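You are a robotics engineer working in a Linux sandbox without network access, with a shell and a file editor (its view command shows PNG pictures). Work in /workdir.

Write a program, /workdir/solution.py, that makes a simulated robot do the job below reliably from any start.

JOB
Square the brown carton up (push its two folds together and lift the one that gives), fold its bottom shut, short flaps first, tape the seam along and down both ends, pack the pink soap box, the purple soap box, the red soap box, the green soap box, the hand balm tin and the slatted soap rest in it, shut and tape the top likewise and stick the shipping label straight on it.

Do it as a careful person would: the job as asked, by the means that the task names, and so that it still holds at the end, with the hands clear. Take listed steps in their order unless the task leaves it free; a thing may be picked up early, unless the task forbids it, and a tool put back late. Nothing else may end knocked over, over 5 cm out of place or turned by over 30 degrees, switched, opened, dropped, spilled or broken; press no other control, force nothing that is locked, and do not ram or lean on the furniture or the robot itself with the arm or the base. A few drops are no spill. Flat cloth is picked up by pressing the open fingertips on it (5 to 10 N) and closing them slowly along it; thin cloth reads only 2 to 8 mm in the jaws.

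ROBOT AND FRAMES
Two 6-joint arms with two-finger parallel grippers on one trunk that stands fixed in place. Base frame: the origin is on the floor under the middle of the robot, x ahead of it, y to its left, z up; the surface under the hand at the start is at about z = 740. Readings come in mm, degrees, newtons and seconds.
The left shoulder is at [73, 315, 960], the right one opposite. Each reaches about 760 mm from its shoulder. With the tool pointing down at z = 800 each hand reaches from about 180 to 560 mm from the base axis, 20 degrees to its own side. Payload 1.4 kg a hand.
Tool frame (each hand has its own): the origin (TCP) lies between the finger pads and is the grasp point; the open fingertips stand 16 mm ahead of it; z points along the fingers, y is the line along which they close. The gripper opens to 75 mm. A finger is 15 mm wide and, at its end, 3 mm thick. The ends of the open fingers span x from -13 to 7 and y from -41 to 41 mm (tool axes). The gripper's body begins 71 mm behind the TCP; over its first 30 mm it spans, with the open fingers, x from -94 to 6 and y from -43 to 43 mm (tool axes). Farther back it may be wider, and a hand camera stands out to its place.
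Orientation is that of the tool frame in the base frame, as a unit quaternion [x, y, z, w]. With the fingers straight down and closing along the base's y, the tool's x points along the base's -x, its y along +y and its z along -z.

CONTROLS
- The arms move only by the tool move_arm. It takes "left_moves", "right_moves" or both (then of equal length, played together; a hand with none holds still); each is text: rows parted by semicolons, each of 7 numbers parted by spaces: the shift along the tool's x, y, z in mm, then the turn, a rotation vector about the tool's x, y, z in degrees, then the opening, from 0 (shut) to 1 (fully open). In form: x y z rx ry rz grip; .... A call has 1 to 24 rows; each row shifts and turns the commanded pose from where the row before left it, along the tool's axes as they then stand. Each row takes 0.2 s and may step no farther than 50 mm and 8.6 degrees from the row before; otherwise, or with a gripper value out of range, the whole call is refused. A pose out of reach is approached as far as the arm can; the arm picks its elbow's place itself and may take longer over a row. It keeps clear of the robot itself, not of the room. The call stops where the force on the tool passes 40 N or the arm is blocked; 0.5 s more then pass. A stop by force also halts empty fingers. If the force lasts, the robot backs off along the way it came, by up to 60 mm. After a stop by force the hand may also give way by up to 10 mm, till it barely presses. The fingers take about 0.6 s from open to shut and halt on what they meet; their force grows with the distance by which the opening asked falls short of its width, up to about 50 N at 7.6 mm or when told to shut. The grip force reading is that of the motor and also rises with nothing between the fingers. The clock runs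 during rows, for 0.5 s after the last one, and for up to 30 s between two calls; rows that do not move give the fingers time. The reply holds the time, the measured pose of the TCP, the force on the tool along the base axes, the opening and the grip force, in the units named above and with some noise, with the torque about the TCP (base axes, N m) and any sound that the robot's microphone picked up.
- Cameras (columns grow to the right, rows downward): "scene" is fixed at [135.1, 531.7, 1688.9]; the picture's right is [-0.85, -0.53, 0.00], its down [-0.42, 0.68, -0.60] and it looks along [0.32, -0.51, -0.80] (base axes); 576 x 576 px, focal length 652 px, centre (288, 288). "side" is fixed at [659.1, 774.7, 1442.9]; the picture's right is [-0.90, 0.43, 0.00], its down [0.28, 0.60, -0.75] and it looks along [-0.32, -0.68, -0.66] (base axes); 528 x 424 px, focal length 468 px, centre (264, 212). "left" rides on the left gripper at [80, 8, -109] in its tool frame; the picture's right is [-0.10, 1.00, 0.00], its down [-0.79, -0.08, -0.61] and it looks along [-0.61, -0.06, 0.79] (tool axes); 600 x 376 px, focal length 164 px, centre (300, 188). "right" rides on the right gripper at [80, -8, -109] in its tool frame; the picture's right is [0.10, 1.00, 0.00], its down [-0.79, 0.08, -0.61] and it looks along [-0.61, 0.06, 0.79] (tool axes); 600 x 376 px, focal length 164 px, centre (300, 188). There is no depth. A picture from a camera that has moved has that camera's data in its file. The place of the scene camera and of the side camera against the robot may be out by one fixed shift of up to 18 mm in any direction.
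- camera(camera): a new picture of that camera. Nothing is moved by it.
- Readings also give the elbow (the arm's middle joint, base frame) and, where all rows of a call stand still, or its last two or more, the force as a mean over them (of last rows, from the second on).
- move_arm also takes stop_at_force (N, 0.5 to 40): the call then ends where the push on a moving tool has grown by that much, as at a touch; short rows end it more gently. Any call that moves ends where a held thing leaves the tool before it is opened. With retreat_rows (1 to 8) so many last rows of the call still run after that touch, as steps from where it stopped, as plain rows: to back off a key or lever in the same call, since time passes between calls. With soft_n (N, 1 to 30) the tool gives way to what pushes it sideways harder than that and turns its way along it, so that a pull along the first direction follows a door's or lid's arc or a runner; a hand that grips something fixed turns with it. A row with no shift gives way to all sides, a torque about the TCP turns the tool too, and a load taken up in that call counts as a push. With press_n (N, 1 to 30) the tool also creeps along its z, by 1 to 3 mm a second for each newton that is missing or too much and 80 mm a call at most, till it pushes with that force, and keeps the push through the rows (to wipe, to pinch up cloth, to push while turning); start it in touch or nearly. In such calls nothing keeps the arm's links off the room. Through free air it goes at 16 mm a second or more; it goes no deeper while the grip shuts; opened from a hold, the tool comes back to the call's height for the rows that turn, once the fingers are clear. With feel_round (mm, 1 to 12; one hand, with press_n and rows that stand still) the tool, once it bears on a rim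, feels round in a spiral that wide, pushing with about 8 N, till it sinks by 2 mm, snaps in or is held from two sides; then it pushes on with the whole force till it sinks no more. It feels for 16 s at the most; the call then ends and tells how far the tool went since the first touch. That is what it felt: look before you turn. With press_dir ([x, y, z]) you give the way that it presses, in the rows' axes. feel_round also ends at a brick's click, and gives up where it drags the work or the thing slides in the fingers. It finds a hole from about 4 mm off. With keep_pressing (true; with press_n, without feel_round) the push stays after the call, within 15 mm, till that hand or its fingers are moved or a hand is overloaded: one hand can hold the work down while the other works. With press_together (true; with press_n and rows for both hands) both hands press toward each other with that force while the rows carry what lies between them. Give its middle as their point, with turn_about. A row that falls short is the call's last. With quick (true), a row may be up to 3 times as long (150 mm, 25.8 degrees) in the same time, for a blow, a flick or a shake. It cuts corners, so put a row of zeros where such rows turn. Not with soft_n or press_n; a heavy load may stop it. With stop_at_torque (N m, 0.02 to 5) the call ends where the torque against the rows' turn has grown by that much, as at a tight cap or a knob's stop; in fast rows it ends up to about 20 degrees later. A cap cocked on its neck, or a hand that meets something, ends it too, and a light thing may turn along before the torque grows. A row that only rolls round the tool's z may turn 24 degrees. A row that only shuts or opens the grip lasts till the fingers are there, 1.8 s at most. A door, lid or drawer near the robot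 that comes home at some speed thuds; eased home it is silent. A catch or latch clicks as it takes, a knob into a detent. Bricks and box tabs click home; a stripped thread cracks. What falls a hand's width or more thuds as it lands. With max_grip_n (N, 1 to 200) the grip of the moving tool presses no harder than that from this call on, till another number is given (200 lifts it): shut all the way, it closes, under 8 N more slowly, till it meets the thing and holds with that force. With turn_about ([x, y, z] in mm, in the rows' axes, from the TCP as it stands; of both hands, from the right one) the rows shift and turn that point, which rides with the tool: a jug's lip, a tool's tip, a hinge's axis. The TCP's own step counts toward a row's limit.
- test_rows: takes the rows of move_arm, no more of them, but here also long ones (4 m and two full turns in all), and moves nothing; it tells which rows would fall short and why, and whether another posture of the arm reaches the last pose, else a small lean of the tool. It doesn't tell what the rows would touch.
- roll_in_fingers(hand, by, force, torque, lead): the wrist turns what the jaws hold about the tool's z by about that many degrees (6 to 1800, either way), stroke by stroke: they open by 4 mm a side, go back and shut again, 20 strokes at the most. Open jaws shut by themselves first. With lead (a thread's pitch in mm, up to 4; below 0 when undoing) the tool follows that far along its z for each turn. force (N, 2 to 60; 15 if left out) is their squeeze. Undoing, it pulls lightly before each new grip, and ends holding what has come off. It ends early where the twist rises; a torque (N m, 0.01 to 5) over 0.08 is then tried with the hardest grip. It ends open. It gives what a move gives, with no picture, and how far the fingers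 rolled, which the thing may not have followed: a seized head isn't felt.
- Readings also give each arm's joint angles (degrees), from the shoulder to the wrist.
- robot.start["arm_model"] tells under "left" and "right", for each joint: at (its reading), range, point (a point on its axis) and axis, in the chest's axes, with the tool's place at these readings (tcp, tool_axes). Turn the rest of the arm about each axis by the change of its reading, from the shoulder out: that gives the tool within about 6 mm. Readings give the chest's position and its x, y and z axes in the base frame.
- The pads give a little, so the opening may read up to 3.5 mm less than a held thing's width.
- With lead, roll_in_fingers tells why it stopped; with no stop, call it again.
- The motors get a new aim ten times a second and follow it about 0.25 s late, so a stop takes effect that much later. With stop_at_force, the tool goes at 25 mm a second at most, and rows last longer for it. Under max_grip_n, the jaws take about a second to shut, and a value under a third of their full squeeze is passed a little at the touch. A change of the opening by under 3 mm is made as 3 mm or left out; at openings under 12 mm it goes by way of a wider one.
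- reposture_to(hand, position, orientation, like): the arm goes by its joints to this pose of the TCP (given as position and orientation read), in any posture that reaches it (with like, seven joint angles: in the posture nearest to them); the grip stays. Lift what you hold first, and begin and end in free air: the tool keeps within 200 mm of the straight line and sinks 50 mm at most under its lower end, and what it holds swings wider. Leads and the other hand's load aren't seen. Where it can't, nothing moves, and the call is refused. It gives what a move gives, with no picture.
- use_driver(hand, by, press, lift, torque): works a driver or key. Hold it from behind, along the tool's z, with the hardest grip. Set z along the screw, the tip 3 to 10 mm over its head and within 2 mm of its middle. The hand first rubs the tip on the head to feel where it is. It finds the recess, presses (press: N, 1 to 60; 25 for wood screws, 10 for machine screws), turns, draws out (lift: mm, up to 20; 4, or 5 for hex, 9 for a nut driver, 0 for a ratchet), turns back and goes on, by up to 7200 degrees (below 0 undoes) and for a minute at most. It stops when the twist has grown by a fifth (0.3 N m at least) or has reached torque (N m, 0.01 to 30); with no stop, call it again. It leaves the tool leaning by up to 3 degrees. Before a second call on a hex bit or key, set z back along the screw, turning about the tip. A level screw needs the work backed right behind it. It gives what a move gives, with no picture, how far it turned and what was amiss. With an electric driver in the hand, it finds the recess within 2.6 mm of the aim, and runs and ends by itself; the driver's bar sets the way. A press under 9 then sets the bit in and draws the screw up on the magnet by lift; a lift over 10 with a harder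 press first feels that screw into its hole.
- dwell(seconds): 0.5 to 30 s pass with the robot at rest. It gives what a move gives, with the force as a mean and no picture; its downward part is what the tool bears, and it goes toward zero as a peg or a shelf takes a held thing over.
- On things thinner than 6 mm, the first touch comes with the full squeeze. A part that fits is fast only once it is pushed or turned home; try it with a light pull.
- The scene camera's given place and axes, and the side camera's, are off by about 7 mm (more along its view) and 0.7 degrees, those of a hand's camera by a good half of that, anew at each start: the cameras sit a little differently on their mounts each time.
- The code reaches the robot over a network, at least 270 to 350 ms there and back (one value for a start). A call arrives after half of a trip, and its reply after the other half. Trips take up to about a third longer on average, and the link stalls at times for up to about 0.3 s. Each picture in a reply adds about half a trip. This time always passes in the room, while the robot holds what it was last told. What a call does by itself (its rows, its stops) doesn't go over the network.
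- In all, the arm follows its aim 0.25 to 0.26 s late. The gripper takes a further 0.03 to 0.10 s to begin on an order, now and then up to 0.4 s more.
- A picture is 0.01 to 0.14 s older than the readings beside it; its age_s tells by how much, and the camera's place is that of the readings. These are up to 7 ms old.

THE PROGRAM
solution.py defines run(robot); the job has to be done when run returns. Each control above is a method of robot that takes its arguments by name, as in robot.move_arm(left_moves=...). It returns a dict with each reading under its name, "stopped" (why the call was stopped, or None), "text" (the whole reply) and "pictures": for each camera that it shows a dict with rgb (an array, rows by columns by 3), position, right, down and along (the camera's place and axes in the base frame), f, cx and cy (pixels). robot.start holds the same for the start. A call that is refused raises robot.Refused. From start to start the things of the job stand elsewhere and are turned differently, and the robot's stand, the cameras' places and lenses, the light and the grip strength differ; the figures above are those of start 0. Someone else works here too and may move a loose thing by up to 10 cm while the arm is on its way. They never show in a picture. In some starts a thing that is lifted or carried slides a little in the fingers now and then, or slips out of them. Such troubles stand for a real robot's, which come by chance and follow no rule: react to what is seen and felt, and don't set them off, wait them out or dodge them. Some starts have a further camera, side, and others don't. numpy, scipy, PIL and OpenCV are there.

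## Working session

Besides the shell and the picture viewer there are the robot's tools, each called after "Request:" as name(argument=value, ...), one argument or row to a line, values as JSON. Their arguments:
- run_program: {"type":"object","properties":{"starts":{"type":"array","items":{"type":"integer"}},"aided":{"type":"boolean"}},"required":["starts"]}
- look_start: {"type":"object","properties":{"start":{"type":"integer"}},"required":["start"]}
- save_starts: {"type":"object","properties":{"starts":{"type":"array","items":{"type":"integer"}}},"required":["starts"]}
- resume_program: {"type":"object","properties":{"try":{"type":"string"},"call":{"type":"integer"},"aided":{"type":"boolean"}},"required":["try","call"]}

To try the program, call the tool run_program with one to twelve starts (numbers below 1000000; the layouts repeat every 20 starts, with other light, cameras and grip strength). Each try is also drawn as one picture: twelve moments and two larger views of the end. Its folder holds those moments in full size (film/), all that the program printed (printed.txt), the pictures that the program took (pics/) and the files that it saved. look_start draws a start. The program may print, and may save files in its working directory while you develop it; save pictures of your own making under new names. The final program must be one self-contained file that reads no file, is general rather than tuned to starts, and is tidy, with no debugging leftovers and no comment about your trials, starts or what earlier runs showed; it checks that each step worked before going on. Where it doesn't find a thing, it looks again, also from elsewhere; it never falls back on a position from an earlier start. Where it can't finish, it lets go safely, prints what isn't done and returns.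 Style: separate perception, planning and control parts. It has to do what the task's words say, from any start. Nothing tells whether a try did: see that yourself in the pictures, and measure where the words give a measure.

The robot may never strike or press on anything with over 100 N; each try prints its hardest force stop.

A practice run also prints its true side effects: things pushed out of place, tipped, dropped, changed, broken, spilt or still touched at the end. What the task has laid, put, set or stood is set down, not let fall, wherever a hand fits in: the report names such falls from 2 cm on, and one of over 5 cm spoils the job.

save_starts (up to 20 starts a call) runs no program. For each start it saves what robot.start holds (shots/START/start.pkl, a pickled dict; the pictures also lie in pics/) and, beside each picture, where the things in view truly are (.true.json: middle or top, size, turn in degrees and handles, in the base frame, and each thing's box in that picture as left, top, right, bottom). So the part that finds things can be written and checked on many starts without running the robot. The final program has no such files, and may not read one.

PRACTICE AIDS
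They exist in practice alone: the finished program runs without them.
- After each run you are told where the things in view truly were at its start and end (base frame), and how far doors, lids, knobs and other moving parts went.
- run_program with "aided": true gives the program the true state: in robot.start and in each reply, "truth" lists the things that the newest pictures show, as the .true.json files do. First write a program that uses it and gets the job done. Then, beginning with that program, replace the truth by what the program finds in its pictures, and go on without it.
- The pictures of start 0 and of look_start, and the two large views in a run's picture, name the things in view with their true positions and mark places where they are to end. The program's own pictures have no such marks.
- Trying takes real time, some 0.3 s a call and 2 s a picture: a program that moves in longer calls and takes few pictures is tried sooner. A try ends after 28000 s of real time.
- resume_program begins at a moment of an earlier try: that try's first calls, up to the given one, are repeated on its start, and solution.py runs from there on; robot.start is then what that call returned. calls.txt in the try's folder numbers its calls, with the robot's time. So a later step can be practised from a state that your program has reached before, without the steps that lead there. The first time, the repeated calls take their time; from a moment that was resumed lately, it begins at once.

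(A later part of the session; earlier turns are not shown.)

```bash
cd /workdir && sed -n 1040,1480p solution.py
```

```text
    OPENING = {"left": 0.0, "right": 50.0}
    TIP = {"left": vec(0, 0, FINGERTIP), "right": vec(7, -25, FINGERTIP)}

    def __init__(self, flat, along, tilt):
        self.place, self.tilt = flat @ Pose(along * X), tilt

    def left(self, y, z, force=0.0, lean=None):
        return self._pose("left", y - FINGER_GIVE * force, z, rot(X, -(lean or 20 + force / 3)), (0, -force, 0))

    def right(self, y, z, force=0.0, down=0.0):
        R = rot(X, 18) @ rot(Y, -np.interp(z, (60, 140), (self.tilt, 10)))
        return self._pose("right", y + FINGER_GIVE * force, z, R, (0, force, -down))

    def tip(self, hand, pose):
        return self.place.inv().apply(pose.apply(self.TIP[hand]))

    def shear(self, left, right):
        """How far the carton is open between the hands in these poses."""
        span = self.tip("left", left)[1] - self.tip("right", right)[1]
        return math.degrees(math.acos(np.clip((span - 2 * FOLD_LEFT) / 160, -1, 1)))

    def _pose(self, hand, y, z, R, push):
        point = self.place(0, y, z)
        return under_load(hand, tip_pose(point, self.place.R @ R @ DOWN, self.TIP[hand]), (self.place.R @ push, point))


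def right_fold(shear, below):
    """(y, z) of a point just below the fold that swings up as the carton opens."""
    return -2 - FOLD_LEFT - 160 * cos(shear), 160 * sin(shear) - below


def on_flat(flat, hand, z, push=(0, 0, 0)):
    """The shut fingers standing on the flat carton, toward this hand's fold."""
    point = flat(0, -80 + 125 * SIDE[hand], z)
    return under_load(hand, tip_pose(point, flat.R @ rot(Z, -20 * SIDE[hand]) @ DOWN, PUSH_TIP), (vec(*push), point))


def behind_flap(tube, gap, above=0.0):
    """The shut left fingers hanging behind the edge of the lying tube's upper flap."""
    return tip_pose(tube(-ON_FLAPS - 5 - gap, 0, 2 * HALF_WIDTH - 10 + above), tube.R @ rot(X, -12) @ rot(Z, -90) @ DOWN)


def tumble_poses(hand, tube, goal, pitch, skew, along):
    """A pinch on the lying tube's upper near flap that stands it up at goal: the tool's poses, step by step."""
    lying = Pose(Z * (HALF_WIDTH + CARD / 2))
    R = rot(Z, -SIDE[hand] * skew) @ rot(X, 90 * SIDE[hand]) @ TOOL_AT_ZERO
    hold = tip_pose(vec(-LONG_HINGE - 40, along, HALF_WIDTH), R)
    poses = [(tube @ lying @ hold).turned(tube.R @ rot(Y, pitch) @ tube.R.T, (tube @ lying)(-LONG_HINGE - 50, 0, HALF_WIDTH))]
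    for tilt, lift in ((pitch + 4, 4), (30, 14), (45, 21), (60, 26), (75, 28), (92, 28), (92, 0)):
        height = ON_FLAPS * sin(tilt) + (HALF_WIDTH + CARD / 2) * abs(cos(min(tilt, 90))) + lift
        poses.append(tube.toward(goal, min(1, (tilt - pitch) / (90 - pitch))) @ Pose(height * Z, rot(Y, tilt)) @ hold)
    return poses


def pinching(carton, which, angle, along, tilt, depth=35.0):
    """A pinch on a flap from its edge, this far along it, with the hand leaning toward that end."""
    flap = carton.flap(which, angle)
    return flap @ tip_pose(vec(0, along, FLAP - depth), rot(Z, -math.copysign(90, tilt)) @ rot(Y, -abs(tilt)) @ DOWN)


# The edge of a finger that can bear on a flap: the tip's two corners, then the hollow back up to the hand.
FINGER_EDGE = np.array([(7, 0, 16)] + [(np.interp(z, (-55, -52, -46, -36, -25, -12, 2, 16),
                                                  (-94, -76, -58, -41, -29, -21, -16, -13)), 0, z)
                                       for z in np.linspace(16, -55, 40)])
OVERBEND = 160.0  # a short flap bent this far springs back to about level
SHORT_OF, LONG_OF = {"left": LEFT, "right": RIGHT}, {"left": FAR, "right": NEAR}


def against(flap, R, radius, gap):
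    """The tool pose, turned as R, whose fingers bear on the flap's outer face with their tips this far from the crease."""
    edge = (FINGER_EDGE - PUSH_TIP) @ R.T @ flap.R
    nearest = edge[edge[:, 2] + radius <= FLAP + 1, 0].min()
    return tip_pose(flap(gap - nearest, 0, radius), R, PUSH_TIP)


def on_short_flap(carton, hand, angle, gap=0.0):
    """Over the full carton the left hand comes with the back of its fingers down, to go on to hold both flaps."""
    if carton.on_flaps:
        R = rot(X, -SIDE[hand] * np.interp(angle, (25, 80, 100, 160), (18, 38, 38, 15))) @ rot(Z, -SIDE[hand] * 90)
    elif hand == "left":
        R = rot(Y, -np.interp(angle, (30, 90), (25, 15))) @ rot(Z, 90) @ rot(Y, np.interp(angle, (20, 70), (30, 41)))
    else:
        R = rot(Z, 90) @ rot(Y, -np.interp(angle, (25, 90), (20, 50)))
    return against(carton.flap(SHORT_OF[hand], angle), carton.place.R @ R @ DOWN, np.interp(angle, (90, 130), (66, 58)), gap)


def on_long_flap(carton, hand, angle, gap=0.0):
    ahead = np.interp(angle, (20, 80), (20, 10)) if hand == "left" else 0
    lean = np.interp(angle, (30, 65), (29, 45))
    R = rot(Z, -90) @ rot(Y, -ahead) @ rot(X, -SIDE[hand] * lean) @ rot(Z, -SIDE[hand] * 90)
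    return against(carton.flap(LONG_OF[hand], angle), carton.place.R @ R @ DOWN, np.interp(angle, (50, 85), (64, 57)), gap)


def across_short_flaps(carton, y, height, lean, pushes=(0, 0), x=-17.0):
    """The left fingers' backs as a bar: the tips at y on one short flap, the roots on the other."""
    R = carton.place.R @ rot(Y, -12) @ rot(Z, 90) @ rot(Y, lean) @ DOWN
    tip, root = (carton.place(x, y + back, carton.short_hinge + height) for back in (0, 106))
    return under_load("left", tip_pose(tip, R, (-13, 0, FINGERTIP)), (-pushes[0] * Z, tip), (-pushes[1] * Z, root))


def far_flap_pinch(carton, angle):
    return pinching(carton, FAR, angle, -85, -52, 38)


def near_flap_pinch(carton, angle):
    return pinching(carton, NEAR, angle, -35, -30, 38)


def astride_seam(carton, height, push=0.0):
    """The left fingertips on both long flaps, toward the end where the tape arrives last."""
    point = carton.place(0, 55, carton.top + height)
    R = carton.place.R @ rot(X, -30) @ rot(Z, -90) @ DOWN
    return under_load("left", tip_pose(point, R, (7, 0, FINGERTIP)), (-push * Z, point))


def beside_seam(carton, height, push=0.0):
    """The left fingertips on one long flap, out of the gun's way."""
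    point = carton.place(60, 30, carton.top + height)
    R = carton.place.R @ rot(Y, 35) @ rot(X, -10) @ rot(Z, -90) @ DOWN
    return under_load("left", tip_pose(point, R, (7, 0, FINGERTIP)), (-push * Z, point))


# The right hand's two holds on the gun's handle: the one that reaches it where it is kept, and the one for taping.
CARRY_HOLD = Pose((20, 0, -4), DOWN)
TAPING_HOLD = Pose((45, 0, -4), rot(Y, -15) @ np.diag([1.0, -1, -1]))
GUN_LIFT = 165.0
GUN_BALLS = np.array([(-45, 0, 0, 18), (-15, 0, 0, 18), (232, -31, 0, 30), (205, -15, 0, 34), (130, 25, 0, 36)]
                     + [(*(ROLL[:2] + 34 * vec(cos(a), sin(a))), z, 20) for a in range(0, 360, 45) for z in (-9, 9)], float)


def with_gun(gun, hold, push=(0, 0, 0)):
    """What the right hand aims at to hold the gun in this pose, with the roller pushing."""
    return under_load("right", gun @ hold, (GUN_WEIGHT * Z, gun.apply(GUN_MASS_CENTRE)), (vec(*push), gun.apply(ROLLER)))


def head_up(gun):
    """The gun lifted from where it lies, so that its head passes over the feeder even if it droops from the fingers."""
    return gun.shifted(GUN_LIFT * Z) @ Pose((0, 0, 0), rot(Y, -35))


def gun_on(carton, y, height, tilt, x=0.0):
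    """The gun head down, its roller across the seam at y and this high over the top, its handle tilted forward."""
    R = carton.place.R @ rot(X, -tilt) @ np.c_[-Z, -Y, -X]
    return Pose(carton.place(x, y, carton.top + height) - R @ ROLLER, R)


def clamping(hand, axis, gap=0.0, force=0.0):
    """The shut fingers on this hand's long wall, where the x axis of axis passes through the carton."""
    R = rot(X, -40) @ rot(Z, 180) if hand == "left" else np.eye(3)
    R = R @ rot(Y, 45) @ TOOL_AT_ZERO @ rot(Z, -80 * SIDE[hand])
    point = axis(SIDE[hand] * (HALF_WIDTH + CARD / 2 + gap), 0, 0)
    return under_load(hand, tip_pose(point, axis.R @ R, PUSH_TIP), (-SIDE[hand] * force * axis.R[:, 0], point))


def quarter_turn(carton, turned):
    """The way of the clamping axis that rolls the carton over its far lower edge. The carton hinges freely on the
    fingertips, so they take it where it will hang nearly as it is to stand, lift it past the tipping point and set it down."""
    y, z = carton.hangs_from
    ahead = y + carton.ends[0]
    start = carton.place @ Pose((0, y, z))
    top = turned.place @ Pose((0, 70, math.hypot(ahead, z) + 13))
    end = turned.place @ Pose((0, turned.ends[1] - z, ahead + 1))
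    return [start, start.toward(top, 0.15).shifted(8 * Z), top, top.toward(end, 0.8), end]


def beside_wall(carton, hand, gap, height):
    """The shut fingers at this hand's long wall, where a push turns the carton to the left."""
    point = carton.place(SIDE[hand] * (HALF_WIDTH + 12 + gap), 30 + 50 * SIDE[hand], height)
    return tip_pose(point, rot(Z, heading(point - arm_base(hand))) @ rot(Y, -18) @ DOWN, PUSH_TIP)


PACKING_LEAN, STACK_AT, STACK_GRIP, ITEM_OPENING = 29.0, 47.0, 8.0, 72.0


def holding(name, turn, lean=PACKING_LEAN, slant=0.0, along=0.0, height=None):
    """The left hand's hold on one of the goods, and the grasp that leads to it, both seen from the spot under it.
    A grasp slanted across the thing reaches farther; the thing comes straight between the pads as they close."""
    level = height - 22 if height else 3.5 + GOODS[name][2] / 5
    tips = vec((STACK_GRIP * lean / PACKING_LEAN + along) * ("tin" not in name), 0, level + 0.35 * abs(slant))
    return [upright((0, 0, 0), turn) @ tip_pose(tips, rot(X, aslant) @ rot(Y, -lean) @ DOWN) for aslant in (0, slant)]


def tipping(name, pose, hold, spot, side):
    """The left hand's way that sets a thing held on edge down at spot, tipped so far to one side that it falls flat.
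    Gives where it will lie, too."""
    stood, height = footing(name, pose)
    edge, thing = spot(0, side * GOODS[name][2] / 2, 1), spot @ stood.inv() @ pose
    tipped = (thing @ hold).turned(spot.R @ rot(X, -48 * side) @ spot.R.T, edge)
    way = [(tipped @ Pose(-60 * Z)).shifted(40 * Z), tipped @ Pose(-15 * Z), tipped]
    return upright(edge + spot.R @ (0, side * height / 2, -1), spot.yaw + 90 * (height > GOODS[name][1] + 5)), way


def in_carton(carton, name, end, floor, above=0.0):
    """The left hand bringing a thing down onto the stack at this end, leaning away from the robot as it rises."""
    hold = upright((-3, end * (STACK_AT + STACK_GRIP * ("tin" in name)), floor + above), 90 * end) @ holding(name, 0)[0]
    lean = np.interp(floor + above, (0, 40, 70, 195), (7, 3, 3, 20))
    return carton.place @ hold.turned(rot(Y, -lean), hold(0, 0, FINGERTIP))


def load_balls(name):
    """Balls that cover a thing that is carried, in its own frame."""
    if name not in GOODS:
        return GUN_BALLS if name == "gun" else np.array([(-17, 0, 0, 40), (23, 0, -8, 40)], float)
    length, width, height = GOODS[name]
    return np.array([(x * (length - height) / 2, y * (width - height) / 2, height / 2, 0.6 * height)
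                     for x in (-1, 0, 1) for y in (-1, 1)])


def label_pinch(label, tilt, skew, depth=11.0):
    """The right fingers over and under the label's free end."""
    R = rot(Y, tilt) @ rot(Z, skew) @ rot(X, 90) @ TOOL_AT_ZERO
    return label @ tip_pose(vec(depth - LABEL_SIZE[0] / 2, 0, 0), R, PUSH_TIP)


def label_spot(carton, side):
    """The label's place on top of the carton: along the seam, its free end toward the right hand."""
    return carton.place @ upright((30 * side, 0, carton.top), -90)


def on_label(spot, x, y, height, push=0.0):
    point = spot(x, y, height)
    R = rot(Z, -60) @ rot(Y, -25) @ DOWN
    return under_load("left", tip_pose(point, R, (7, 0, FINGERTIP)), (-push * Z, point))


# --------------------------------------------------------------------------------------
# Planning: where on the bench to do each step
# --------------------------------------------------------------------------------------
class Planner:
    """Picks places and holds that leave the joints and the other things the most room.
    A move is (hand, pose, opening) and maybe the balls of what the hand holds."""

    def __init__(self, arms, room):
        self.arms, self.room = arms, room

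    def ease(self, moves, obstacles, floor=-np.inf, sweep=()):
        """1 where there is ample room for all moves and for the balls of sweep, below 0 where there is none."""
        worst = min(1.0, obstacles.gap(sweep) / 15) if len(sweep) else 1.0
        for hand, pose, opening, *held in moves:
            if worst <= floor:
                break
            worst = min(worst, self.arms[hand].margin(pose) / 12)
            if worst > floor:
                worst = min(worst, obstacles.gap(np.vstack([arm_balls(hand, pose, opening), placed(pose, held)])) / 20)
        return worst

    def best(self, options, moves, but=("carton",), cost=lambda option: 0.0, sweep=lambda option: ()):
        """The option whose ease is greatest once its cost is taken off, and that ease."""
        obstacles = self.room.obstacles("table", *but)
        chosen, merit = None, -np.inf
        for option in sorted(options, key=cost):
            if 1 - cost(option) <= merit:
                break
            rating = self.ease(moves(option), obstacles, merit + cost(option), sweep(option)) - cost(option)
            if rating > merit:
                chosen, merit = option, rating
        return chosen, merit + cost(chosen)

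    def place(self, usual, span, turns, moves, sweep, step=15.0):
        """The easiest place near the usual one."""
        line = np.arange(-span, span + 0.1, step)
        options = [upright(usual.p + (x, y, 0), usual.yaw + turn) for x in line for y in line for turn in turns]
        return self.best(options, moves, sweep=sweep, cost=lambda place: apart(place, usual) / 400)[0]

    def look_pose(self, hand, target, distance, elevation, other_arm, bearing=45.0, roll=0.0):
        """A pose from which the hand's camera sees the target past the fingers, about as asked if it can."""
        def pose(option):
            aside, rise, rolled, farther = option
            facing = rot(Z, -SIDE[hand] * (bearing + aside)) @ rot(Y, min(elevation + rise, 90) - 90)
            R = facing @ rot(Z, roll + rolled) @ rot(Y, 10) @ DOWN
            return Pose(target + facing @ Z * (distance + farther) - R @ self.arms[hand].mount.p, R)

        options = [option for option in itertools.product(range(-75, 76, 15), (-20, -10, 0, 10), (-30, 0, 30), (-40, 0, 60))
                   if ball_gap(placed(pose(option), (0, 0, -70, 110)), other_arm) > 20]
        option, _ = self.best(options, lambda o: [(hand, pose(o), 0)], but=(),
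                              cost=lambda o: abs(o[0]) / 200 + abs(o[1]) / 80 + abs(o[2]) / 300 + abs(o[3]) / 400)
        return pose(option)

    def fold_push(self, flat):
        option, ease = self.best(itertools.product(range(-36, 37, 12), (0, 10, 20, 28)),
                                 lambda o: fold_moves(FoldPush(flat, *o)),
                                 cost=lambda o: abs(o[0]) / 200 + abs(o[1] - 15) / 150)
        return FoldPush(flat, *option), ease

    def opening_place(self, flat):
        """Where the flat carton is best opened: where it lies, if there is room at its folds and toward the robot."""
        def sweep(place):
            return placed(place, [(x, y, 5, 0) for x in (-ON_FLAPS, 0, ON_FLAPS) for y in (FOLD_LEFT, -80, FOLD_RIGHT)])

        if flat.p[0] > 352 and abs(flat.yaw) < 20 and self.fold_push(flat)[1] > 0.1:
            return flat
        options = [upright((x, y, TABLE), yaw) for x in (368, 385, 400) for y in range(-60, 181, 10) for yaw in range(-9, 7, 3)]
        return self.best(options, lambda place: fold_moves(FoldPush(place, 0, 10)), sweep=sweep,
                         cost=lambda place: apart(place, flat) / 500)[0]

    def tumble(self, tube, goal):
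        """The hand and its poses for standing the tube up, and their ease."""
        def poses(option):
            way = tumble_poses(option[0], tube, goal, *option[1:])
            return [way[0] @ Pose(-80 * Z), *way, way[-1] @ Pose(-80 * Z)]

        options = itertools.product(HANDS, (6, 12, 18, 24), (20, 30, 40), (-20, 0, 20))
        option, ease = self.best(options, lambda o: ((o[0], pose, 40) for pose in poses(o)),
                                 cost=lambda o: o[1] / 60 + abs(o[3]) / 200)
        return option[0], poses(option), ease

    def taping_place(self, carton):
        return self.place(upright((415, -25, TABLE), 65), 75, range(-15, 16, 5),
                          lambda place: taping_moves(carton.at(place)), footprint)

    def folding_place(self, carton):
        return self.place(upright((375, 0, TABLE), -12 if carton.on_flaps else -24), 75, range(-18, 25, 6),
                          lambda place: folding_moves(carton.at(place)), footprint)

    def regrasp_place(self):
        """Where on its board the gun can be laid for the hand to change its hold, out of the carton's way."""
        board = self.room.poses["tool board"]
        options = [upright(board(x, y, BOARD + GUN_HALF), yaw) @ Pose(-ROLL)
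                   for x in range(-120, 121, 15) for y in range(-84, 85, 14) for yaw in range(-125, -54, 10)]

        def moves(gun):
            return (("right", (gun @ hold).shifted(up * Z), 65) for up in (0, GUN_LIFT) for hold in (TAPING_HOLD, CARRY_HOLD))

        return self.best(options, moves, but=("gun", "tool board"),
                         sweep=lambda gun: np.vstack([placed(gun.shifted(up * Z), GUN_BALLS) for up in (0, 40)]),
                         cost=lambda gun: max(0, gun(-57, 0, 0)[1] + 260) / 200 + abs(gun.yaw + 90) / 200)

    def turning_place(self, carton, turned):
        """Where the clamped carton is set down after a quarter turn."""
        def standing(middle):
            return turned.at(middle @ Pose(Y * (turned.ends[0] - turned.ends[1]) / 2))

        def moves(middle):
            *_, top, _, end = quarter_turn(carton, standing(middle))
            for hand, (axis, gap) in itertools.product(HANDS, ((top, 0), (end, 0), (end.shifted(40 * Z), 50))):
                yield hand, clamping(hand, axis, gap), 0

        return standing(self.place(upright((395, 0, TABLE), 68), 75, range(-15, 16, 5), moves, footprint)).place

    def pick(self, name, leans=(PACKING_LEAN,), slants=(0, -7, 7), alongs=(0,)):
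        """The left hand's hold and grasp on one of the goods where it is, both in its own frame, and their ease."""
        pose = self.room.poses[name]
        spot, height = footing(name, pose)

        def holds(option):
            return [spot @ hold for hold in holding(name, *option, height * on_edge(pose))]

        turns = range(0, 360, 15) if "tin" in name and not on_edge(pose) else (0, 180)
        option, ease = self.best(itertools.product(turns, leans, slants, alongs), lambda o: over_item(holds(o)[1]),
                                 but=(name, "goods board"),
                                 cost=lambda o: abs(wrap(spot.yaw + o[0] + 10)) / 1000 + abs(o[2]) / 25 + abs(o[3]) / 50)
        return *(pose.inv() @ hold for hold in holds(option)), ease

    def sight_height(self, grasp, point):
        """From how high above a grasp the left camera sees round the point, past the robot's own body."""
        body = Solids(self.room.solids["robot"])
        for height in range(34, 200, 25):
            eye = grasp.shifted(height * Z).apply(self.arms["left"].mount.p)
            if body.hits(eye, np.array([point - eye, point - eye - 35 * X])).min() > 1:
                break
        return height

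    def stack_height(self, carton, end, but):
        """How high over the table the next of the goods will lie at this end of the carton."""
        return max(self.room.floor_under(carton.place(x - 3, y + end * STACK_AT, 0), but)
                   for x in (-20, 0, 20) for y in (-25, 0, 25)) - TABLE

    def tipping_place(self, name, hold):
        """A free place on the table to tip over a thing that is held on edge: where it will lie, and the hand's way."""
        def tipped(option):
            return tipping(name, self.room.poses[name], hold, upright((*option[:2], TABLE), option[2]), option[3])

        options = itertools.product(range(300, 541, 40), range(150, 601, 40), range(0, 360, 30), (-1, 1))
        option, _ = self.best(options, lambda o: [("left", pose, 50) for pose in tipped(o)[1]], but=(name,),
                              sweep=lambda o: placed(tipped(o)[0], load_balls(name) + (0, 0, 0, 20)),
                              cost=lambda o: math.dist(o[:2], (400, 330)) / 600)
        return tipped(option)

    def relay_place(self, name, hold):
        """A free place on the table for a thing in this hold, from where it can be taken as packing needs."""
        turn = 180 * (abs(wrap(hold.yaw - 180)) > 90) if "tin" not in name else hold.yaw - 180
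        options = [upright((x, y, TABLE), yaw - turn) for x in range(300, 541, 30) for y in range(150, 601, 30)
                   for yaw in range(-60, 61, 20)]
        return self.best(options, lambda place: (*over_item(place @ hold), *over_item(place @ holding(name, turn)[0])),
                         but=(name,), sweep=lambda place: placed(place, load_balls(name)),
                         cost=lambda place: np.linalg.norm(place.p - self.room.poses[name].p) / 1000)[0]

    def labelling(self, carton, yaws=range(120, 141, 5)):
        """To which of the yaws the carton is to be turned, on which side of the seam the label goes, and the pinch's tilt and skew."""
        def moves(option):
            yaw, side, tilt, skew = option
            turned = carton.at(upright(carton.place.p, yaw))
            spot = label_spot(turned, side)
            for label, depth in ((self.room.poses["feeder"], 11), (self.room.poses["feeder"], -25), (spot, 11),
                                 (spot.shifted(50 * Z), -70)):
                yield "right", label_pinch(label, tilt, skew, depth), 20
            yield "left", on_label(spot, 35, 0, 0), 0
            for hand in HANDS:
                yield hand, beside_wall(turned, hand, 10, turned.top - 25), 0

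        options = itertools.product(yaws, (-1, 1), (25, 30, 35), (0, 8, 16))
        return self.best(options, moves, but=("carton", "feeder"),
                         cost=lambda o: abs(o[0] - carton.place.yaw) / 300 + (o[2] - 25) / 100 + o[3] / 100)


def sidestep(flat):
    """How far the carton is pushed to the right as it opens, to bring it to the middle of the bench."""
    return float(np.clip(flat.p[1], 50, 130))


def footprint(place, radius=143.0):
    """Balls round all that the standing carton may sweep as it turns."""
    return np.array([(*(place.p + (radius * cos(a), radius * sin(a), 3)), 0) for a in range(0, 360, 20)])


def over_item(grasp):
    return [("left", grasp.shifted(up * Z), ITEM_OPENING) for up in (0, 60)]


def fold_moves(push):
    yield "right", push.right(FOLD_RIGHT - 9, 0), 50
    yield "right", push.right(FOLD_RIGHT, 5, SQUEEZE), 50
    yield "left", push.left(FOLD_LEFT + 9, 0, lean=8), 0
    yield "left", push.left(FOLD_LEFT - 12, 0), 0
    yield "right", push.right(*right_fold(92, 10)).shifted(-sidestep(push.place) * Y), 50


def folding_moves(carton):
    yield "right", far_flap_pinch(carton, 60), 0
    for hand in HANDS:
        for angle, gap in ((0, 40), (45, -10), (92, -5), (OVERBEND if carton.on_flaps else 92, -5)):
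            yield hand, on_short_flap(carton, hand, angle, gap), 20
    yield "right", far_flap_pinch(carton, 0) @ Pose(-50 * Z), 45
    yield "right", far_flap_pinch(carton, 0), 45
    yield "left", near_flap_pinch(carton, 0) @ Pose(-50 * Z), 45
    yield "left", near_flap_pinch(carton, 0), 45
    if not carton.on_flaps:
        yield "left", across_short_flaps(carton, -50, 0, 38, (4, 4)), 0
        yield from packing_moves(carton)
```

```bash
cd /workdir && sed -n 1480,1990p solution.py
```

```text
def packing_moves(carton):
    for end, above in itertools.product((1, -1), (0, 70, 205)):
        yield "left", in_carton(carton, "pink soap box", end, 7, above), 66


def taping_moves(carton):
    held = placed(TAPING_HOLD.inv(), GUN_BALLS)
    for y, height, tilt in ((-150, -42, 0), (-154, 42, 0), (122, -20, 49), (122, -46, 50), (130, 10, 43), (150, -45, 25)):
        yield "right", with_gun(gun_on(carton, y, height, tilt), TAPING_HOLD), HANDLE_WIDTH, *held
    for angle in (0, 35):
        yield "left", near_flap_pinch(carton, angle), 0
    for hand in HANDS:
        for angle, gap in ((15, 40), (55, -10), (94, -5)):
            yield hand, on_long_flap(carton, hand, angle, gap), 50
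    yield "left", astride_seam(carton, 60), 68
    yield "left", astride_seam(carton, 0, 24), 35
    yield "left", beside_seam(carton, 0, 22), 0


# --------------------------------------------------------------------------------------
# Control: the arms
# --------------------------------------------------------------------------------------
class Trouble(Exception):
    """A step didn't work."""


class Arms:
    """Moves the hands through true poses in the base frame and keeps their readings."""

    def __init__(self, robot):
        self.robot = robot
        self.reading = robot.start
        self.heard = []
        self.told = {hand: self.read_pose(hand) for hand in HANDS}
        self.opening = {hand: min(self.width(hand), FULL_OPENING) for hand in HANDS}
        self.model = {hand: Arm(hand, self.told[hand].inv() @ camera_pose(robot.start["pictures"][hand]))
                      for hand in HANDS}

    def read_pose(self, hand):
        turn = Rotation.from_quat(self.reading[hand + "_orientation"])
        return Pose(self.reading[hand + "_position"], turn.as_matrix())

    def pose(self, hand):
        return self.model[hand].true(self.read_pose(hand))

    def aim(self, hand):
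        return self.model[hand].true(self.told[hand])

    def tip(self, hand):
        return self.pose(hand)(0, 0, FINGERTIP)

    def force(self, hand):
        return vec(*self.reading[hand + "_ft_force"])

    def width(self, hand):
        return self.reading[hand + "_gripper_width"]

    def balls(self, hand):
        return arm_balls(hand, self.pose(hand), self.width(hand))

    def move(self, ways, openings=None, step=40.0, turn=8.0, **options):
        """Leads each hand through its pose or list of poses, in time with the other.
        False if it ended early at a touch that the options asked for."""
        ways = {hand: [self.model[hand].to_read(pose) for pose in ([way] if isinstance(way, Pose) else way)]
                for hand, way in ways.items()}
        self.opening.update(openings or {})
        rows = {hand: [] for hand in ways}
        last = dict(self.told)
        for goals in zip(*ways.values()):
            legs = [(hand, last[hand], goal) for hand, goal in zip(ways, goals)]
            count = max(max(np.linalg.norm(b.p - a.p) / step, np.linalg.norm(rotvec(a.R.T @ b.R)) / turn)
                        for _, a, b in legs)
            count = max(1, math.ceil(count - 1e-6))
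            for hand, a, b in legs:
                rows[hand] += [a.toward(b, (i + 1) / count) for i in range(count)]
                last[hand] = b
        for first in range(0, len(next(iter(rows.values()))), 24):
            moves = {hand + "_moves": self._rows(hand, rows[hand][first:first + 24]) for hand in ways}
            self._take(self.robot.move_arm(**moves, **options))
            if self.reading["stopped"]:
                if "stop_at_force" in options:
                    self.resync(*ways)
                    return False
                self.resync(*HANDS)
                raise Trouble(f"a move ended early ({self.reading['stopped']})")
            for hand in ways:
                if f"{hand} hand out of reach" in self.reading["text"]:
                    meant = self.told[hand]
                    self.resync(hand)
                    if apart(meant, self.told[hand]) > 35:
                        raise Trouble(f"the {hand} hand can't reach that far")
        return True

    def go(self, hand, way, opening=None, **options):
        return self.move({hand: way}, None if opening is None else {hand: opening}, **options)

    def approach(self, hand, near, goal, **options):
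        """Goes to goal by way of near, making up for as much as the soft arm misses near by."""
        self.go(hand, near, **options)
        self.go(hand, goal.shifted(near.p - self.pose(hand).p), **options)

    def grip(self, hand, opening, **options):
        self.opening[hand] = opening
        self._take(self.robot.move_arm(**{hand + "_moves": self._rows(hand, [self.told[hand]])}, **options))
        return self.width(hand)

    def dwell(self, seconds):
        self._take(self.robot.dwell(seconds=seconds))

    def resync(self, *hands):
        """Takes where the hands are for what they were told: true after a stop and in free air."""
        for hand in hands:
            self.told[hand] = self.read_pose(hand)

    def take_for_aim(self, hand, pose):
        self.told[hand] = self.model[hand].to_read(pose)

    def picture(self, hand):
        return self.robot.camera(camera=hand)["pictures"][hand]

    def _take(self, reading):
        self.reading = reading
        for line in reading["text"].splitlines():
            if line.startswith("heard:"):
                self.heard += [sound.strip() for sound in line[6:].split(",")]

    def _rows(self, hand, poses):
        rows = []
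        for pose in poses:
            leg = self.told[hand].inv() @ pose
            numbers = (*leg.p, *rotvec(leg.R), self.opening[hand] / FULL_OPENING)
            rows.append(" ".join(f"{number:.4f}" for number in numbers))
            self.told[hand] = pose
        return ";".join(rows)


# --------------------------------------------------------------------------------------
# Control: moving and looking
# --------------------------------------------------------------------------------------
SURE, LIKELY, POSSIBLE = 0.55, 0.45, 0.3  # how much of an outline agrees with the pictures


def bears_out(pose, sure, expected, enough):
    """Whether a finding is sure, or else is good enough for a thing that lies where it was expected."""
    return sure >= SURE or (sure >= enough and apart(pose, expected) < 10)


class Cell:
    """The robot at its bench, with what it knows of the things there."""

    def __init__(self, robot):
        self.arms, self.room = Arms(robot), Room()
        self.plan = Planner(self.arms.model, self.room)
        self.grey = dict.fromkeys(HANDS)
        self.carton = self.gun_home = None
        self.shear = None  # how far the carton is open, as long as it may be lying
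        self.carton_may_be = []  # other attitudes that the present step may leave the carton in
        self.sought = None  # the loose thing that a hand last went for
        self.holds = dict.fromkeys(HANDS)  # for each hand: the thing's name, and the tool's pose in its frame
        self.gripped = dict.fromkeys(HANDS, 0.0)  # and how wide the thing was in the fingers

    def load(self, hand):
        """Balls in the tool frame that cover what a hand holds."""
        if not self.holds[hand]:
            return ()
        name, hold = self.holds[hand]
        return placed(hold.inv(), load_balls(name))

    def balls(self, hand):
        return np.vstack([self.arms.balls(hand), placed(self.arms.pose(hand), self.load(hand))])

    def travel(self, hand, goal, opening=None):
        """Takes a hand to goal through free air."""
        arms, held = self.arms, self.load(hand)
        name, hold = self.holds[hand] or (None, None)

        def aim(pose):
            return with_gun(pose @ hold.inv(), hold) if name == "gun" else pose

        way, short = route(arms.model[hand], arms.pose(hand), goal, max(arms.width(hand), opening or 0),
                           self.room.obstacles(), self.balls(other(hand)), held)
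        if short > 20:
            raise Trouble(f"no free way for the {hand} hand")
        pace = {"step": 32, "turn": 6.5} if len(held) else {"step": 48, "turn": 8.5}
        arms.go(hand, [aim(pose) for pose in way], opening, **pace)
        if apart(arms.pose(hand), goal, 100) > 14:
            arms.take_for_aim(hand, aim(arms.pose(hand)))
            arms.go(hand, aim(goal))

    def park(self, *hands):
        for hand in hands:
            if apart(self.arms.pose(hand), parked(hand)) > 20:
                self.travel(hand, parked(hand))

    def view(self, hand):
        arms = self.arms
        in_the_way = np.vstack([arms.balls(other(hand)), placed(arms.pose(hand), self.load(hand))])
        view = View(arms.picture(hand), arms.model[hand], arms.width(hand), in_the_way, self.grey[hand])
        self.grey[hand] = view.grey
        return view

    def look(self, target, hands=HANDS, distance=340.0, elevation=50.0, bearing=45.0):
        for hand in hands:
            self.travel(hand, self.plan.look_pose(hand, target, distance, elevation, self.balls(other(hand)), bearing), 0)
        return [self.view(hand) for hand in hands]

    def look_for(self, what, target, finder, hands=HANDS, distance=340.0, elevation=50.0):
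        """Looks till finder(views, span) is sure: first near the target, then farther round and from elsewhere."""
        for span, farther, higher, bearing in ((NEARBY, 0, 0, 45), (135, 30, 20, 20), (180, 70, -10, 70)):
            views = self.look(target, hands, distance + farther, elevation + higher, bearing)
            if finder(views, span) or finder(views, span + 90):
                return views
        raise Trouble(f"the {what} can't be found")

    def confirm(self, name, finder, hands):
        """Looks from where the hands are whether a thing still stands where it was seen."""
        before, views = self.room.poses[name], [self.view(hand) for hand in hands]
        if not (finder(views, NEARBY, LIKELY) or finder(views, 135) or finder(views, NEARBY, POSSIBLE)):
            raise Trouble(f"the {name} isn't where it was")
        if apart(self.room.poses[name], before) > 18:
            self.sought = None
            raise Trouble(f"the {name} has been moved")
        return views

    def touch(self, hand, beyond):
        """Moves toward beyond till the hand touches something. Gives its pose there."""
        self.arms.go(hand, beyond, stop_at_force=4)
        return self.arms.pose(hand)

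    def pinch(self, hand, what, least, most, force=200):
        width = self.arms.grip(hand, 0, max_grip_n=force)
        if not least <= width <= most:
            raise Trouble(f"the {what} isn't in the fingers")
        return width

    def finder(self, name, strayed=False):
        """The finder for a thing of fixed shape. It keeps what it is sure of."""
        def note(views, span, enough=SURE):
            guess = self.room.poses[name]
            if name in GOODS:
                pose, sure = (find_strayed if strayed else find_item)(views, self.room, name, guess, span)
            else:
                pose, sure = (find_gun if name == "gun" else find_level)(views, self.room, name, guess, span)
            found = bears_out(pose, sure, guess, enough)
            if found and (strayed or sure >= SURE):
                self.room.put(name, pose)
            return found

        return note

    def look_for_thing(self, name, enough=SURE):
        hand = "left" if name in GOODS else "right"
        self.park(other(hand))
        finder = functools.partial(self.finder(name, strayed=True), enough=enough)
        self.look_for(name, self.room.poses[name].p, finder, [hand], 230, 65)

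    def hold(self, hand, name, hold):
        self.holds[hand], self.gripped[hand] = (name, hold), self.arms.width(hand)
        self.room.remove(name)

    def has_lost(self, hand):
        """Whether what a hand held has slipped out of it."""
        told = f"({hand} hand): the held thing left the tool" in (self.arms.reading["stopped"] or "")
        return bool(self.holds[hand]) and (told or self.arms.width(hand) < self.gripped[hand] - 6)

    def release(self, hand, opening, place):
        """Opens the fingers on what they hold, which then lies at place."""
        name, _ = self.holds[hand]
        self.arms.grip(hand, opening)
        self.holds[hand] = None
        self.room.put(name, place)

    def note_carton(self, views, span, enough=SURE, standing=(), shears=()):
        """Keeps what fits best: one of the standing cartons, or the lying one opened to about one of the angles."""
        before, others, found = self.room.poses["carton"], self.room.without("table", "carton"), []
        for guess in standing:
            carton, sure = find_standing(views, guess, span, others)
            found.append((sure, carton.place, functools.partial(self.set_standing, carton)))
        if shears:
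            place, shear, sure = find_lying(views, before, shears, span, others)
            found.append((sure, place, functools.partial(self.set_lying, place, shear)))
        sure, place, keep = max(found, key=lambda result: result[0])
        if sure >= SURE:
            keep()
        return bears_out(place, sure, before, enough)

    def note_lying(self, views, span, enough=SURE):
        return self.note_carton(views, span, enough, shears=(self.shear,))

    def set_lying(self, place, shear):
        self.carton, self.shear = None, shear
        self.room.put("carton", place, lying_carton(place, shear))

    def note_standing(self, views, span, enough=SURE):
        return self.note_carton(views, span, enough, standing=[self.carton])

    def set_standing(self, carton):
        self.carton = carton
        self.room.put("carton", carton.place, carton.solids())
        for name, place in carton.contents.items():
            self.room.put(name, carton.place @ place)

    def look_at_carton(self, *or_else):
        """Looks at the standing carton, which is as it was last set, or else like one of the others."""
        finder = functools.partial(self.note_carton, standing=[self.carton, *or_else])
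        return self.look_for("carton", self.carton.place(0, 0, self.carton.middle + 30), finder)

    def look_at_flaps(self):
        self.look_at_carton()
        return self.carton.flaps# --------------------------------------------------------------------------------------
# Control: the steps of the job
# --------------------------------------------------------------------------------------
def survey(cell):
    """Looks over the bench from many postures, to find the things and how the arms truly stand."""
    cell.room.solids["unknown"] = [Solid(Pose((450, 0, TABLE + 55)), (700, 1400, 90)),
                                   Solid(Pose((700, 0, 900), rot(Y, SHEET_LEAN)), (100, 900, 500))]
    cell.park("left")
    views = []
    for hand in reversed(HANDS):
        for pose in survey_poses(hand):
            cell.travel(hand, pose, 0)
            views.append(cell.view(hand))
        cell.park(hand)
    cell.room.remove("unknown")
    sure = map_bench(views, cell.arms.model, cell.room)
    if min(sure) < 0.35:
        raise Trouble("not all things on the bench can be made out")
    cell.shear, cell.gun_home = FLAT_SHEAR, cell.room.poses["gun"]


def look_at_lying(cell, shears):
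    middle = cell.room.poses["carton"](0, -80 * cos(cell.shear), 80 * sin(cell.shear))
    cell.look_for("carton", middle, functools.partial(cell.note_carton, shears=shears))
    return cell.room.poses["carton"]


def slide_flat(cell):
    """Draws the flat carton under two fingertips to where there is room to open it."""
    arms = cell.arms
    for _ in range(3):
        flat = cell.room.poses["carton"]
        goal = cell.plan.opening_place(flat)
        if apart(goal, flat) < 1:
            return
        for hand in HANDS:
            cell.travel(hand, on_flat(flat, hand, 90), 0)
        cell.confirm("carton", cell.note_lying, HANDS)
        arms.move({hand: on_flat(flat, hand, 26) for hand in HANDS}, step=25)
        level = {hand: cell.touch(hand, on_flat(flat, hand, -3)).apply(PUSH_TIP)[2] - TABLE for hand in HANDS}
        drag = 3.5 * unit(goal.p - flat.p + 1e-3 * X)
        arms.move({hand: [on_flat(flat, hand, level[hand], -7 * Z), on_flat(goal, hand, level[hand], drag - 7 * Z),
                          on_flat(goal, hand, level[hand], -7 * Z), on_flat(goal, hand, 90)] for hand in HANDS}, step=10)
        cell.set_lying(goal, FLAT_SHEAR)
        if not cell.note_lying([cell.view(hand) for hand in HANDS], 90):
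            look_at_lying(cell, (FLAT_SHEAR,))


def reach_folds(cell):
    """Brings a fingertip down beside each fold. Gives the push, and the heights at which the tips meet the table."""
    arms, push = cell.arms, cell.plan.fold_push(cell.room.poses["carton"])[0]
    fold_y, fold_z = right_fold(cell.shear, 0)
    cell.travel("left", push.left(FOLD_LEFT + 15, 110, lean=8), push.OPENING["left"])
    cell.travel("right", push.right(fold_y - 15, fold_z + 100), push.OPENING["right"])
    cell.confirm("carton", cell.note_lying, HANDS)
    push, levels = cell.plan.fold_push(cell.room.poses["carton"])[0], {}
    beside = {"left": lambda z: push.left(FOLD_LEFT + 9, z, lean=8), "right": lambda z: push.right(fold_y - 6, z)}
    for hand in HANDS if cell.shear < 12 else ["left"]:
        arms.go(hand, [beside[hand](40), beside[hand](14)], step=25)
        levels[hand] = push.tip(hand, cell.touch(hand, beside[hand](-12)))[2]
        if levels[hand] > 3:
            raise Trouble("a fingertip doesn't get down to the table")
    arms.go("right", beside["right"](levels.get("right", fold_z - 20) + 6), step=25)
    return push, levels


def open_folds(cell, push, levels):
    """Pushes the folds together at the height of their creases and lifts the right one, till the carton is half open."""
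    arms, low = cell.arms, levels["left"] + 1.5

    def squeeze(force, y, z):
        arms.move({"left": push.left(FOLD_LEFT - 2, low, force), "right": push.right(y, z, force)}, step=8)
        return push.tip("left", arms.pose("left"))[1] - push.tip("right", arms.pose("right"))[1]

    for height in (7, 8.5, 5.5):
        level = levels["right"] + height
        squeeze(0, FOLD_RIGHT - 8, level)
        for force, lift in ((0, 0), (8, 0), (SQUEEZE, 0), (SQUEEZE, 15), (SQUEEZE, 30)):
            if squeeze(force, FOLD_RIGHT - 5, level + lift) < FOLD_LEFT - FOLD_RIGHT - 24 - 0.6 * force:
                raise Trouble("a fingertip slid over a fold")
        for shear, force in ((20, 25), (30, 18), (45, 11)):
            span = squeeze(force, *right_fold(shear, shear / 5 - 4))
        if span < 340:
            return
        for force, lift in ((8, 60), (8, 20), (4, 0)):
            squeeze(force, FOLD_RIGHT - 5, level + lift)
    raise Trouble("the carton doesn't give")


def raise_walls(cell, push, low):
    """Pushes the half open carton on till it leans the other way, and toward the middle of the bench."""
    arms, aside = cell.arms, sidestep(push.place)

    def squeeze(shear, force, rise, lean, shift=0.0):
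        y, z = right_fold(max(shear, cell.shear), 6)
        arms.move({"left": push.left(FOLD_LEFT - shift, low + rise, force, lean), "right": push.right(y - shift, z, force)},
                  step=10)
        return push.shear(*map(arms.pose, HANDS))

    squeeze(60, 7, 0, 22)
    squeeze(65, 6, 12, 22)
    squeeze(82, 5, 13, 30, aside)
    push.place, push.tilt = push.place @ Pose(-aside * Y), 10
    cell.set_lying(cell.room.poses["carton"] @ Pose(-aside * Y), 90)
    if not any(squeeze(99, force, 13, 37) > 99 for force in (3, 5, 7, 9)):
        raise Trouble("the carton doesn't come square")


def square_up(cell):
    """Opens the flat carton, and bends it well past square so that it springs back to square."""
    arms = cell.arms
    if cell.shear >= 80:
        return
    if cell.shear < 12:
        slide_flat(cell)
    push, levels = reach_folds(cell)
    if cell.shear < 12:
        open_folds(cell, push, levels)
    raise_walls(cell, push, levels["left"] + 1.5)
    arms.go("right", push.right(*right_fold(106, 10), 2, down=9), step=5)
    arms.go("left", [push.left(FOLD_LEFT + 35, 40, lean=40), push.left(FOLD_LEFT + 135, 140)], step=25)
    arms.go("right", [push.right(*right_fold(shear, 10), down=down) for shear, down in ((115, 7), (126, 4))], step=10)
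    arms.go("right", [push.right(*right_fold(shear, 10)) for shear in (135, 143)], stop_at_force=12)
    arms.dwell(8)
    arms.go("right", [push.right(*right_fold(shear, 2)) for shear in (130, 120, 110, 100, 90)]
            + [push.right(*right_fold(85, -50))], step=15)
    look_at_lying(cell, (87,))
    if cell.shear < 80:
        raise Trouble("the carton sprang back")


def push_away(cell, by):
    """Pushes the lying tube away from the robot."""
    tube = cell.room.poses["carton"]
    cell.park("right")
    cell.travel("left", behind_flap(tube, 12, 45), 0)
    cell.arms.go("left", [behind_flap(tube, 12), behind_flap(tube, -by), behind_flap(tube, 12 - by),
                          behind_flap(tube, 12 - by, 45)], step=10)
    cell.set_lying(tube @ Pose(by * X), cell.shear)
    look_at_lying(cell, (cell.shear,))


def stand_up(cell):
    """Stands the squared carton on its top flaps, bottom up."""
    if not cell.carton:
        square_up(cell)
        tumble(cell)
    cell.shear = None


def tumble(cell):
    arms, carton = cell.arms, Carton(Pose(), on_flaps=True)
    carton = carton.at(cell.plan.folding_place(carton))
    if cell.room.poses["carton"].p[0] < 350:
        push_away(cell, 380 - cell.room.poses["carton"].p[0])
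    hand, way, ease = cell.plan.tumble(cell.room.poses["carton"], carton.place)
    cell.park(other(hand))
    cell.travel(hand, way[0], 60)
    cell.confirm("carton", cell.note_lying, [hand])
    arms.go(hand, way[1], step=15)
    cell.pinch(hand, "flap", 1.5, 6)
    cell.carton_may_be = [carton]
    arms.go(hand, way[2:-2], step=20, turn=6)
    arms.go(hand, way[-2], step=8)
    arms.grip(hand, 30)
    arms.go(hand, way[-1], step=25)
    cell.set_standing(carton)
    cell.look_at_carton()


def push_flaps(cell, which, pose, opening, stages):
    """Folds two flaps at once, by stages counted from where each one rests. Each hand aims ahead by as much as it lags."""
    arms, carton = cell.arms, cell.carton
    lead = {hand: np.zeros(3) for hand in HANDS}

    def angle(hand, stage):
        return stage + carton.flaps[which[hand]] * max(0, 1 - stage / 90)

    for hand in HANDS:
        cell.travel(hand, pose(carton, hand, angle(hand, 0), 40).shifted(15 * Z), opening)
    cell.confirm("carton", cell.note_standing, HANDS)
    arms.move({hand: pose(carton, hand, angle(hand, 0), 16) for hand in HANDS})
    for last, stage in zip((0, *stages), stages):
        axes = {hand: carton.flap(which[hand], angle(hand, stage)).R for hand in HANDS}
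        arms.move({hand: [pose(carton, hand, angle(hand, part)).shifted(axes[hand] @ lead[hand])
                          for part in ((last + stage) / 2, stage)] for hand in HANDS}, step=15)
        for hand in HANDS:
            lag = pose(carton, hand, angle(hand, stage)).apply(PUSH_TIP) - arms.pose(hand).apply(PUSH_TIP)
            lead[hand] += axes[hand].T @ lag * (1 if stage < 45 else 0.7)
            lead[hand] *= min(1, 35 / np.linalg.norm(lead[hand]))


def push_short_flaps(cell, *last_stages):
    push_flaps(cell, SHORT_OF, on_short_flap, 20, (15, 27, 40, 55, 72, *last_stages))


def twist_far_flap(cell, meanwhile=lambda: None):
    """Folds the far long flap over the short ones, far enough to keep them down."""
    arms, carton = cell.arms, cell.carton
    arms.go("right", far_flap_pinch(carton, carton.flaps[FAR]), 45, step=25)
    cell.pinch("right", "flap", 1.5, 6)
```

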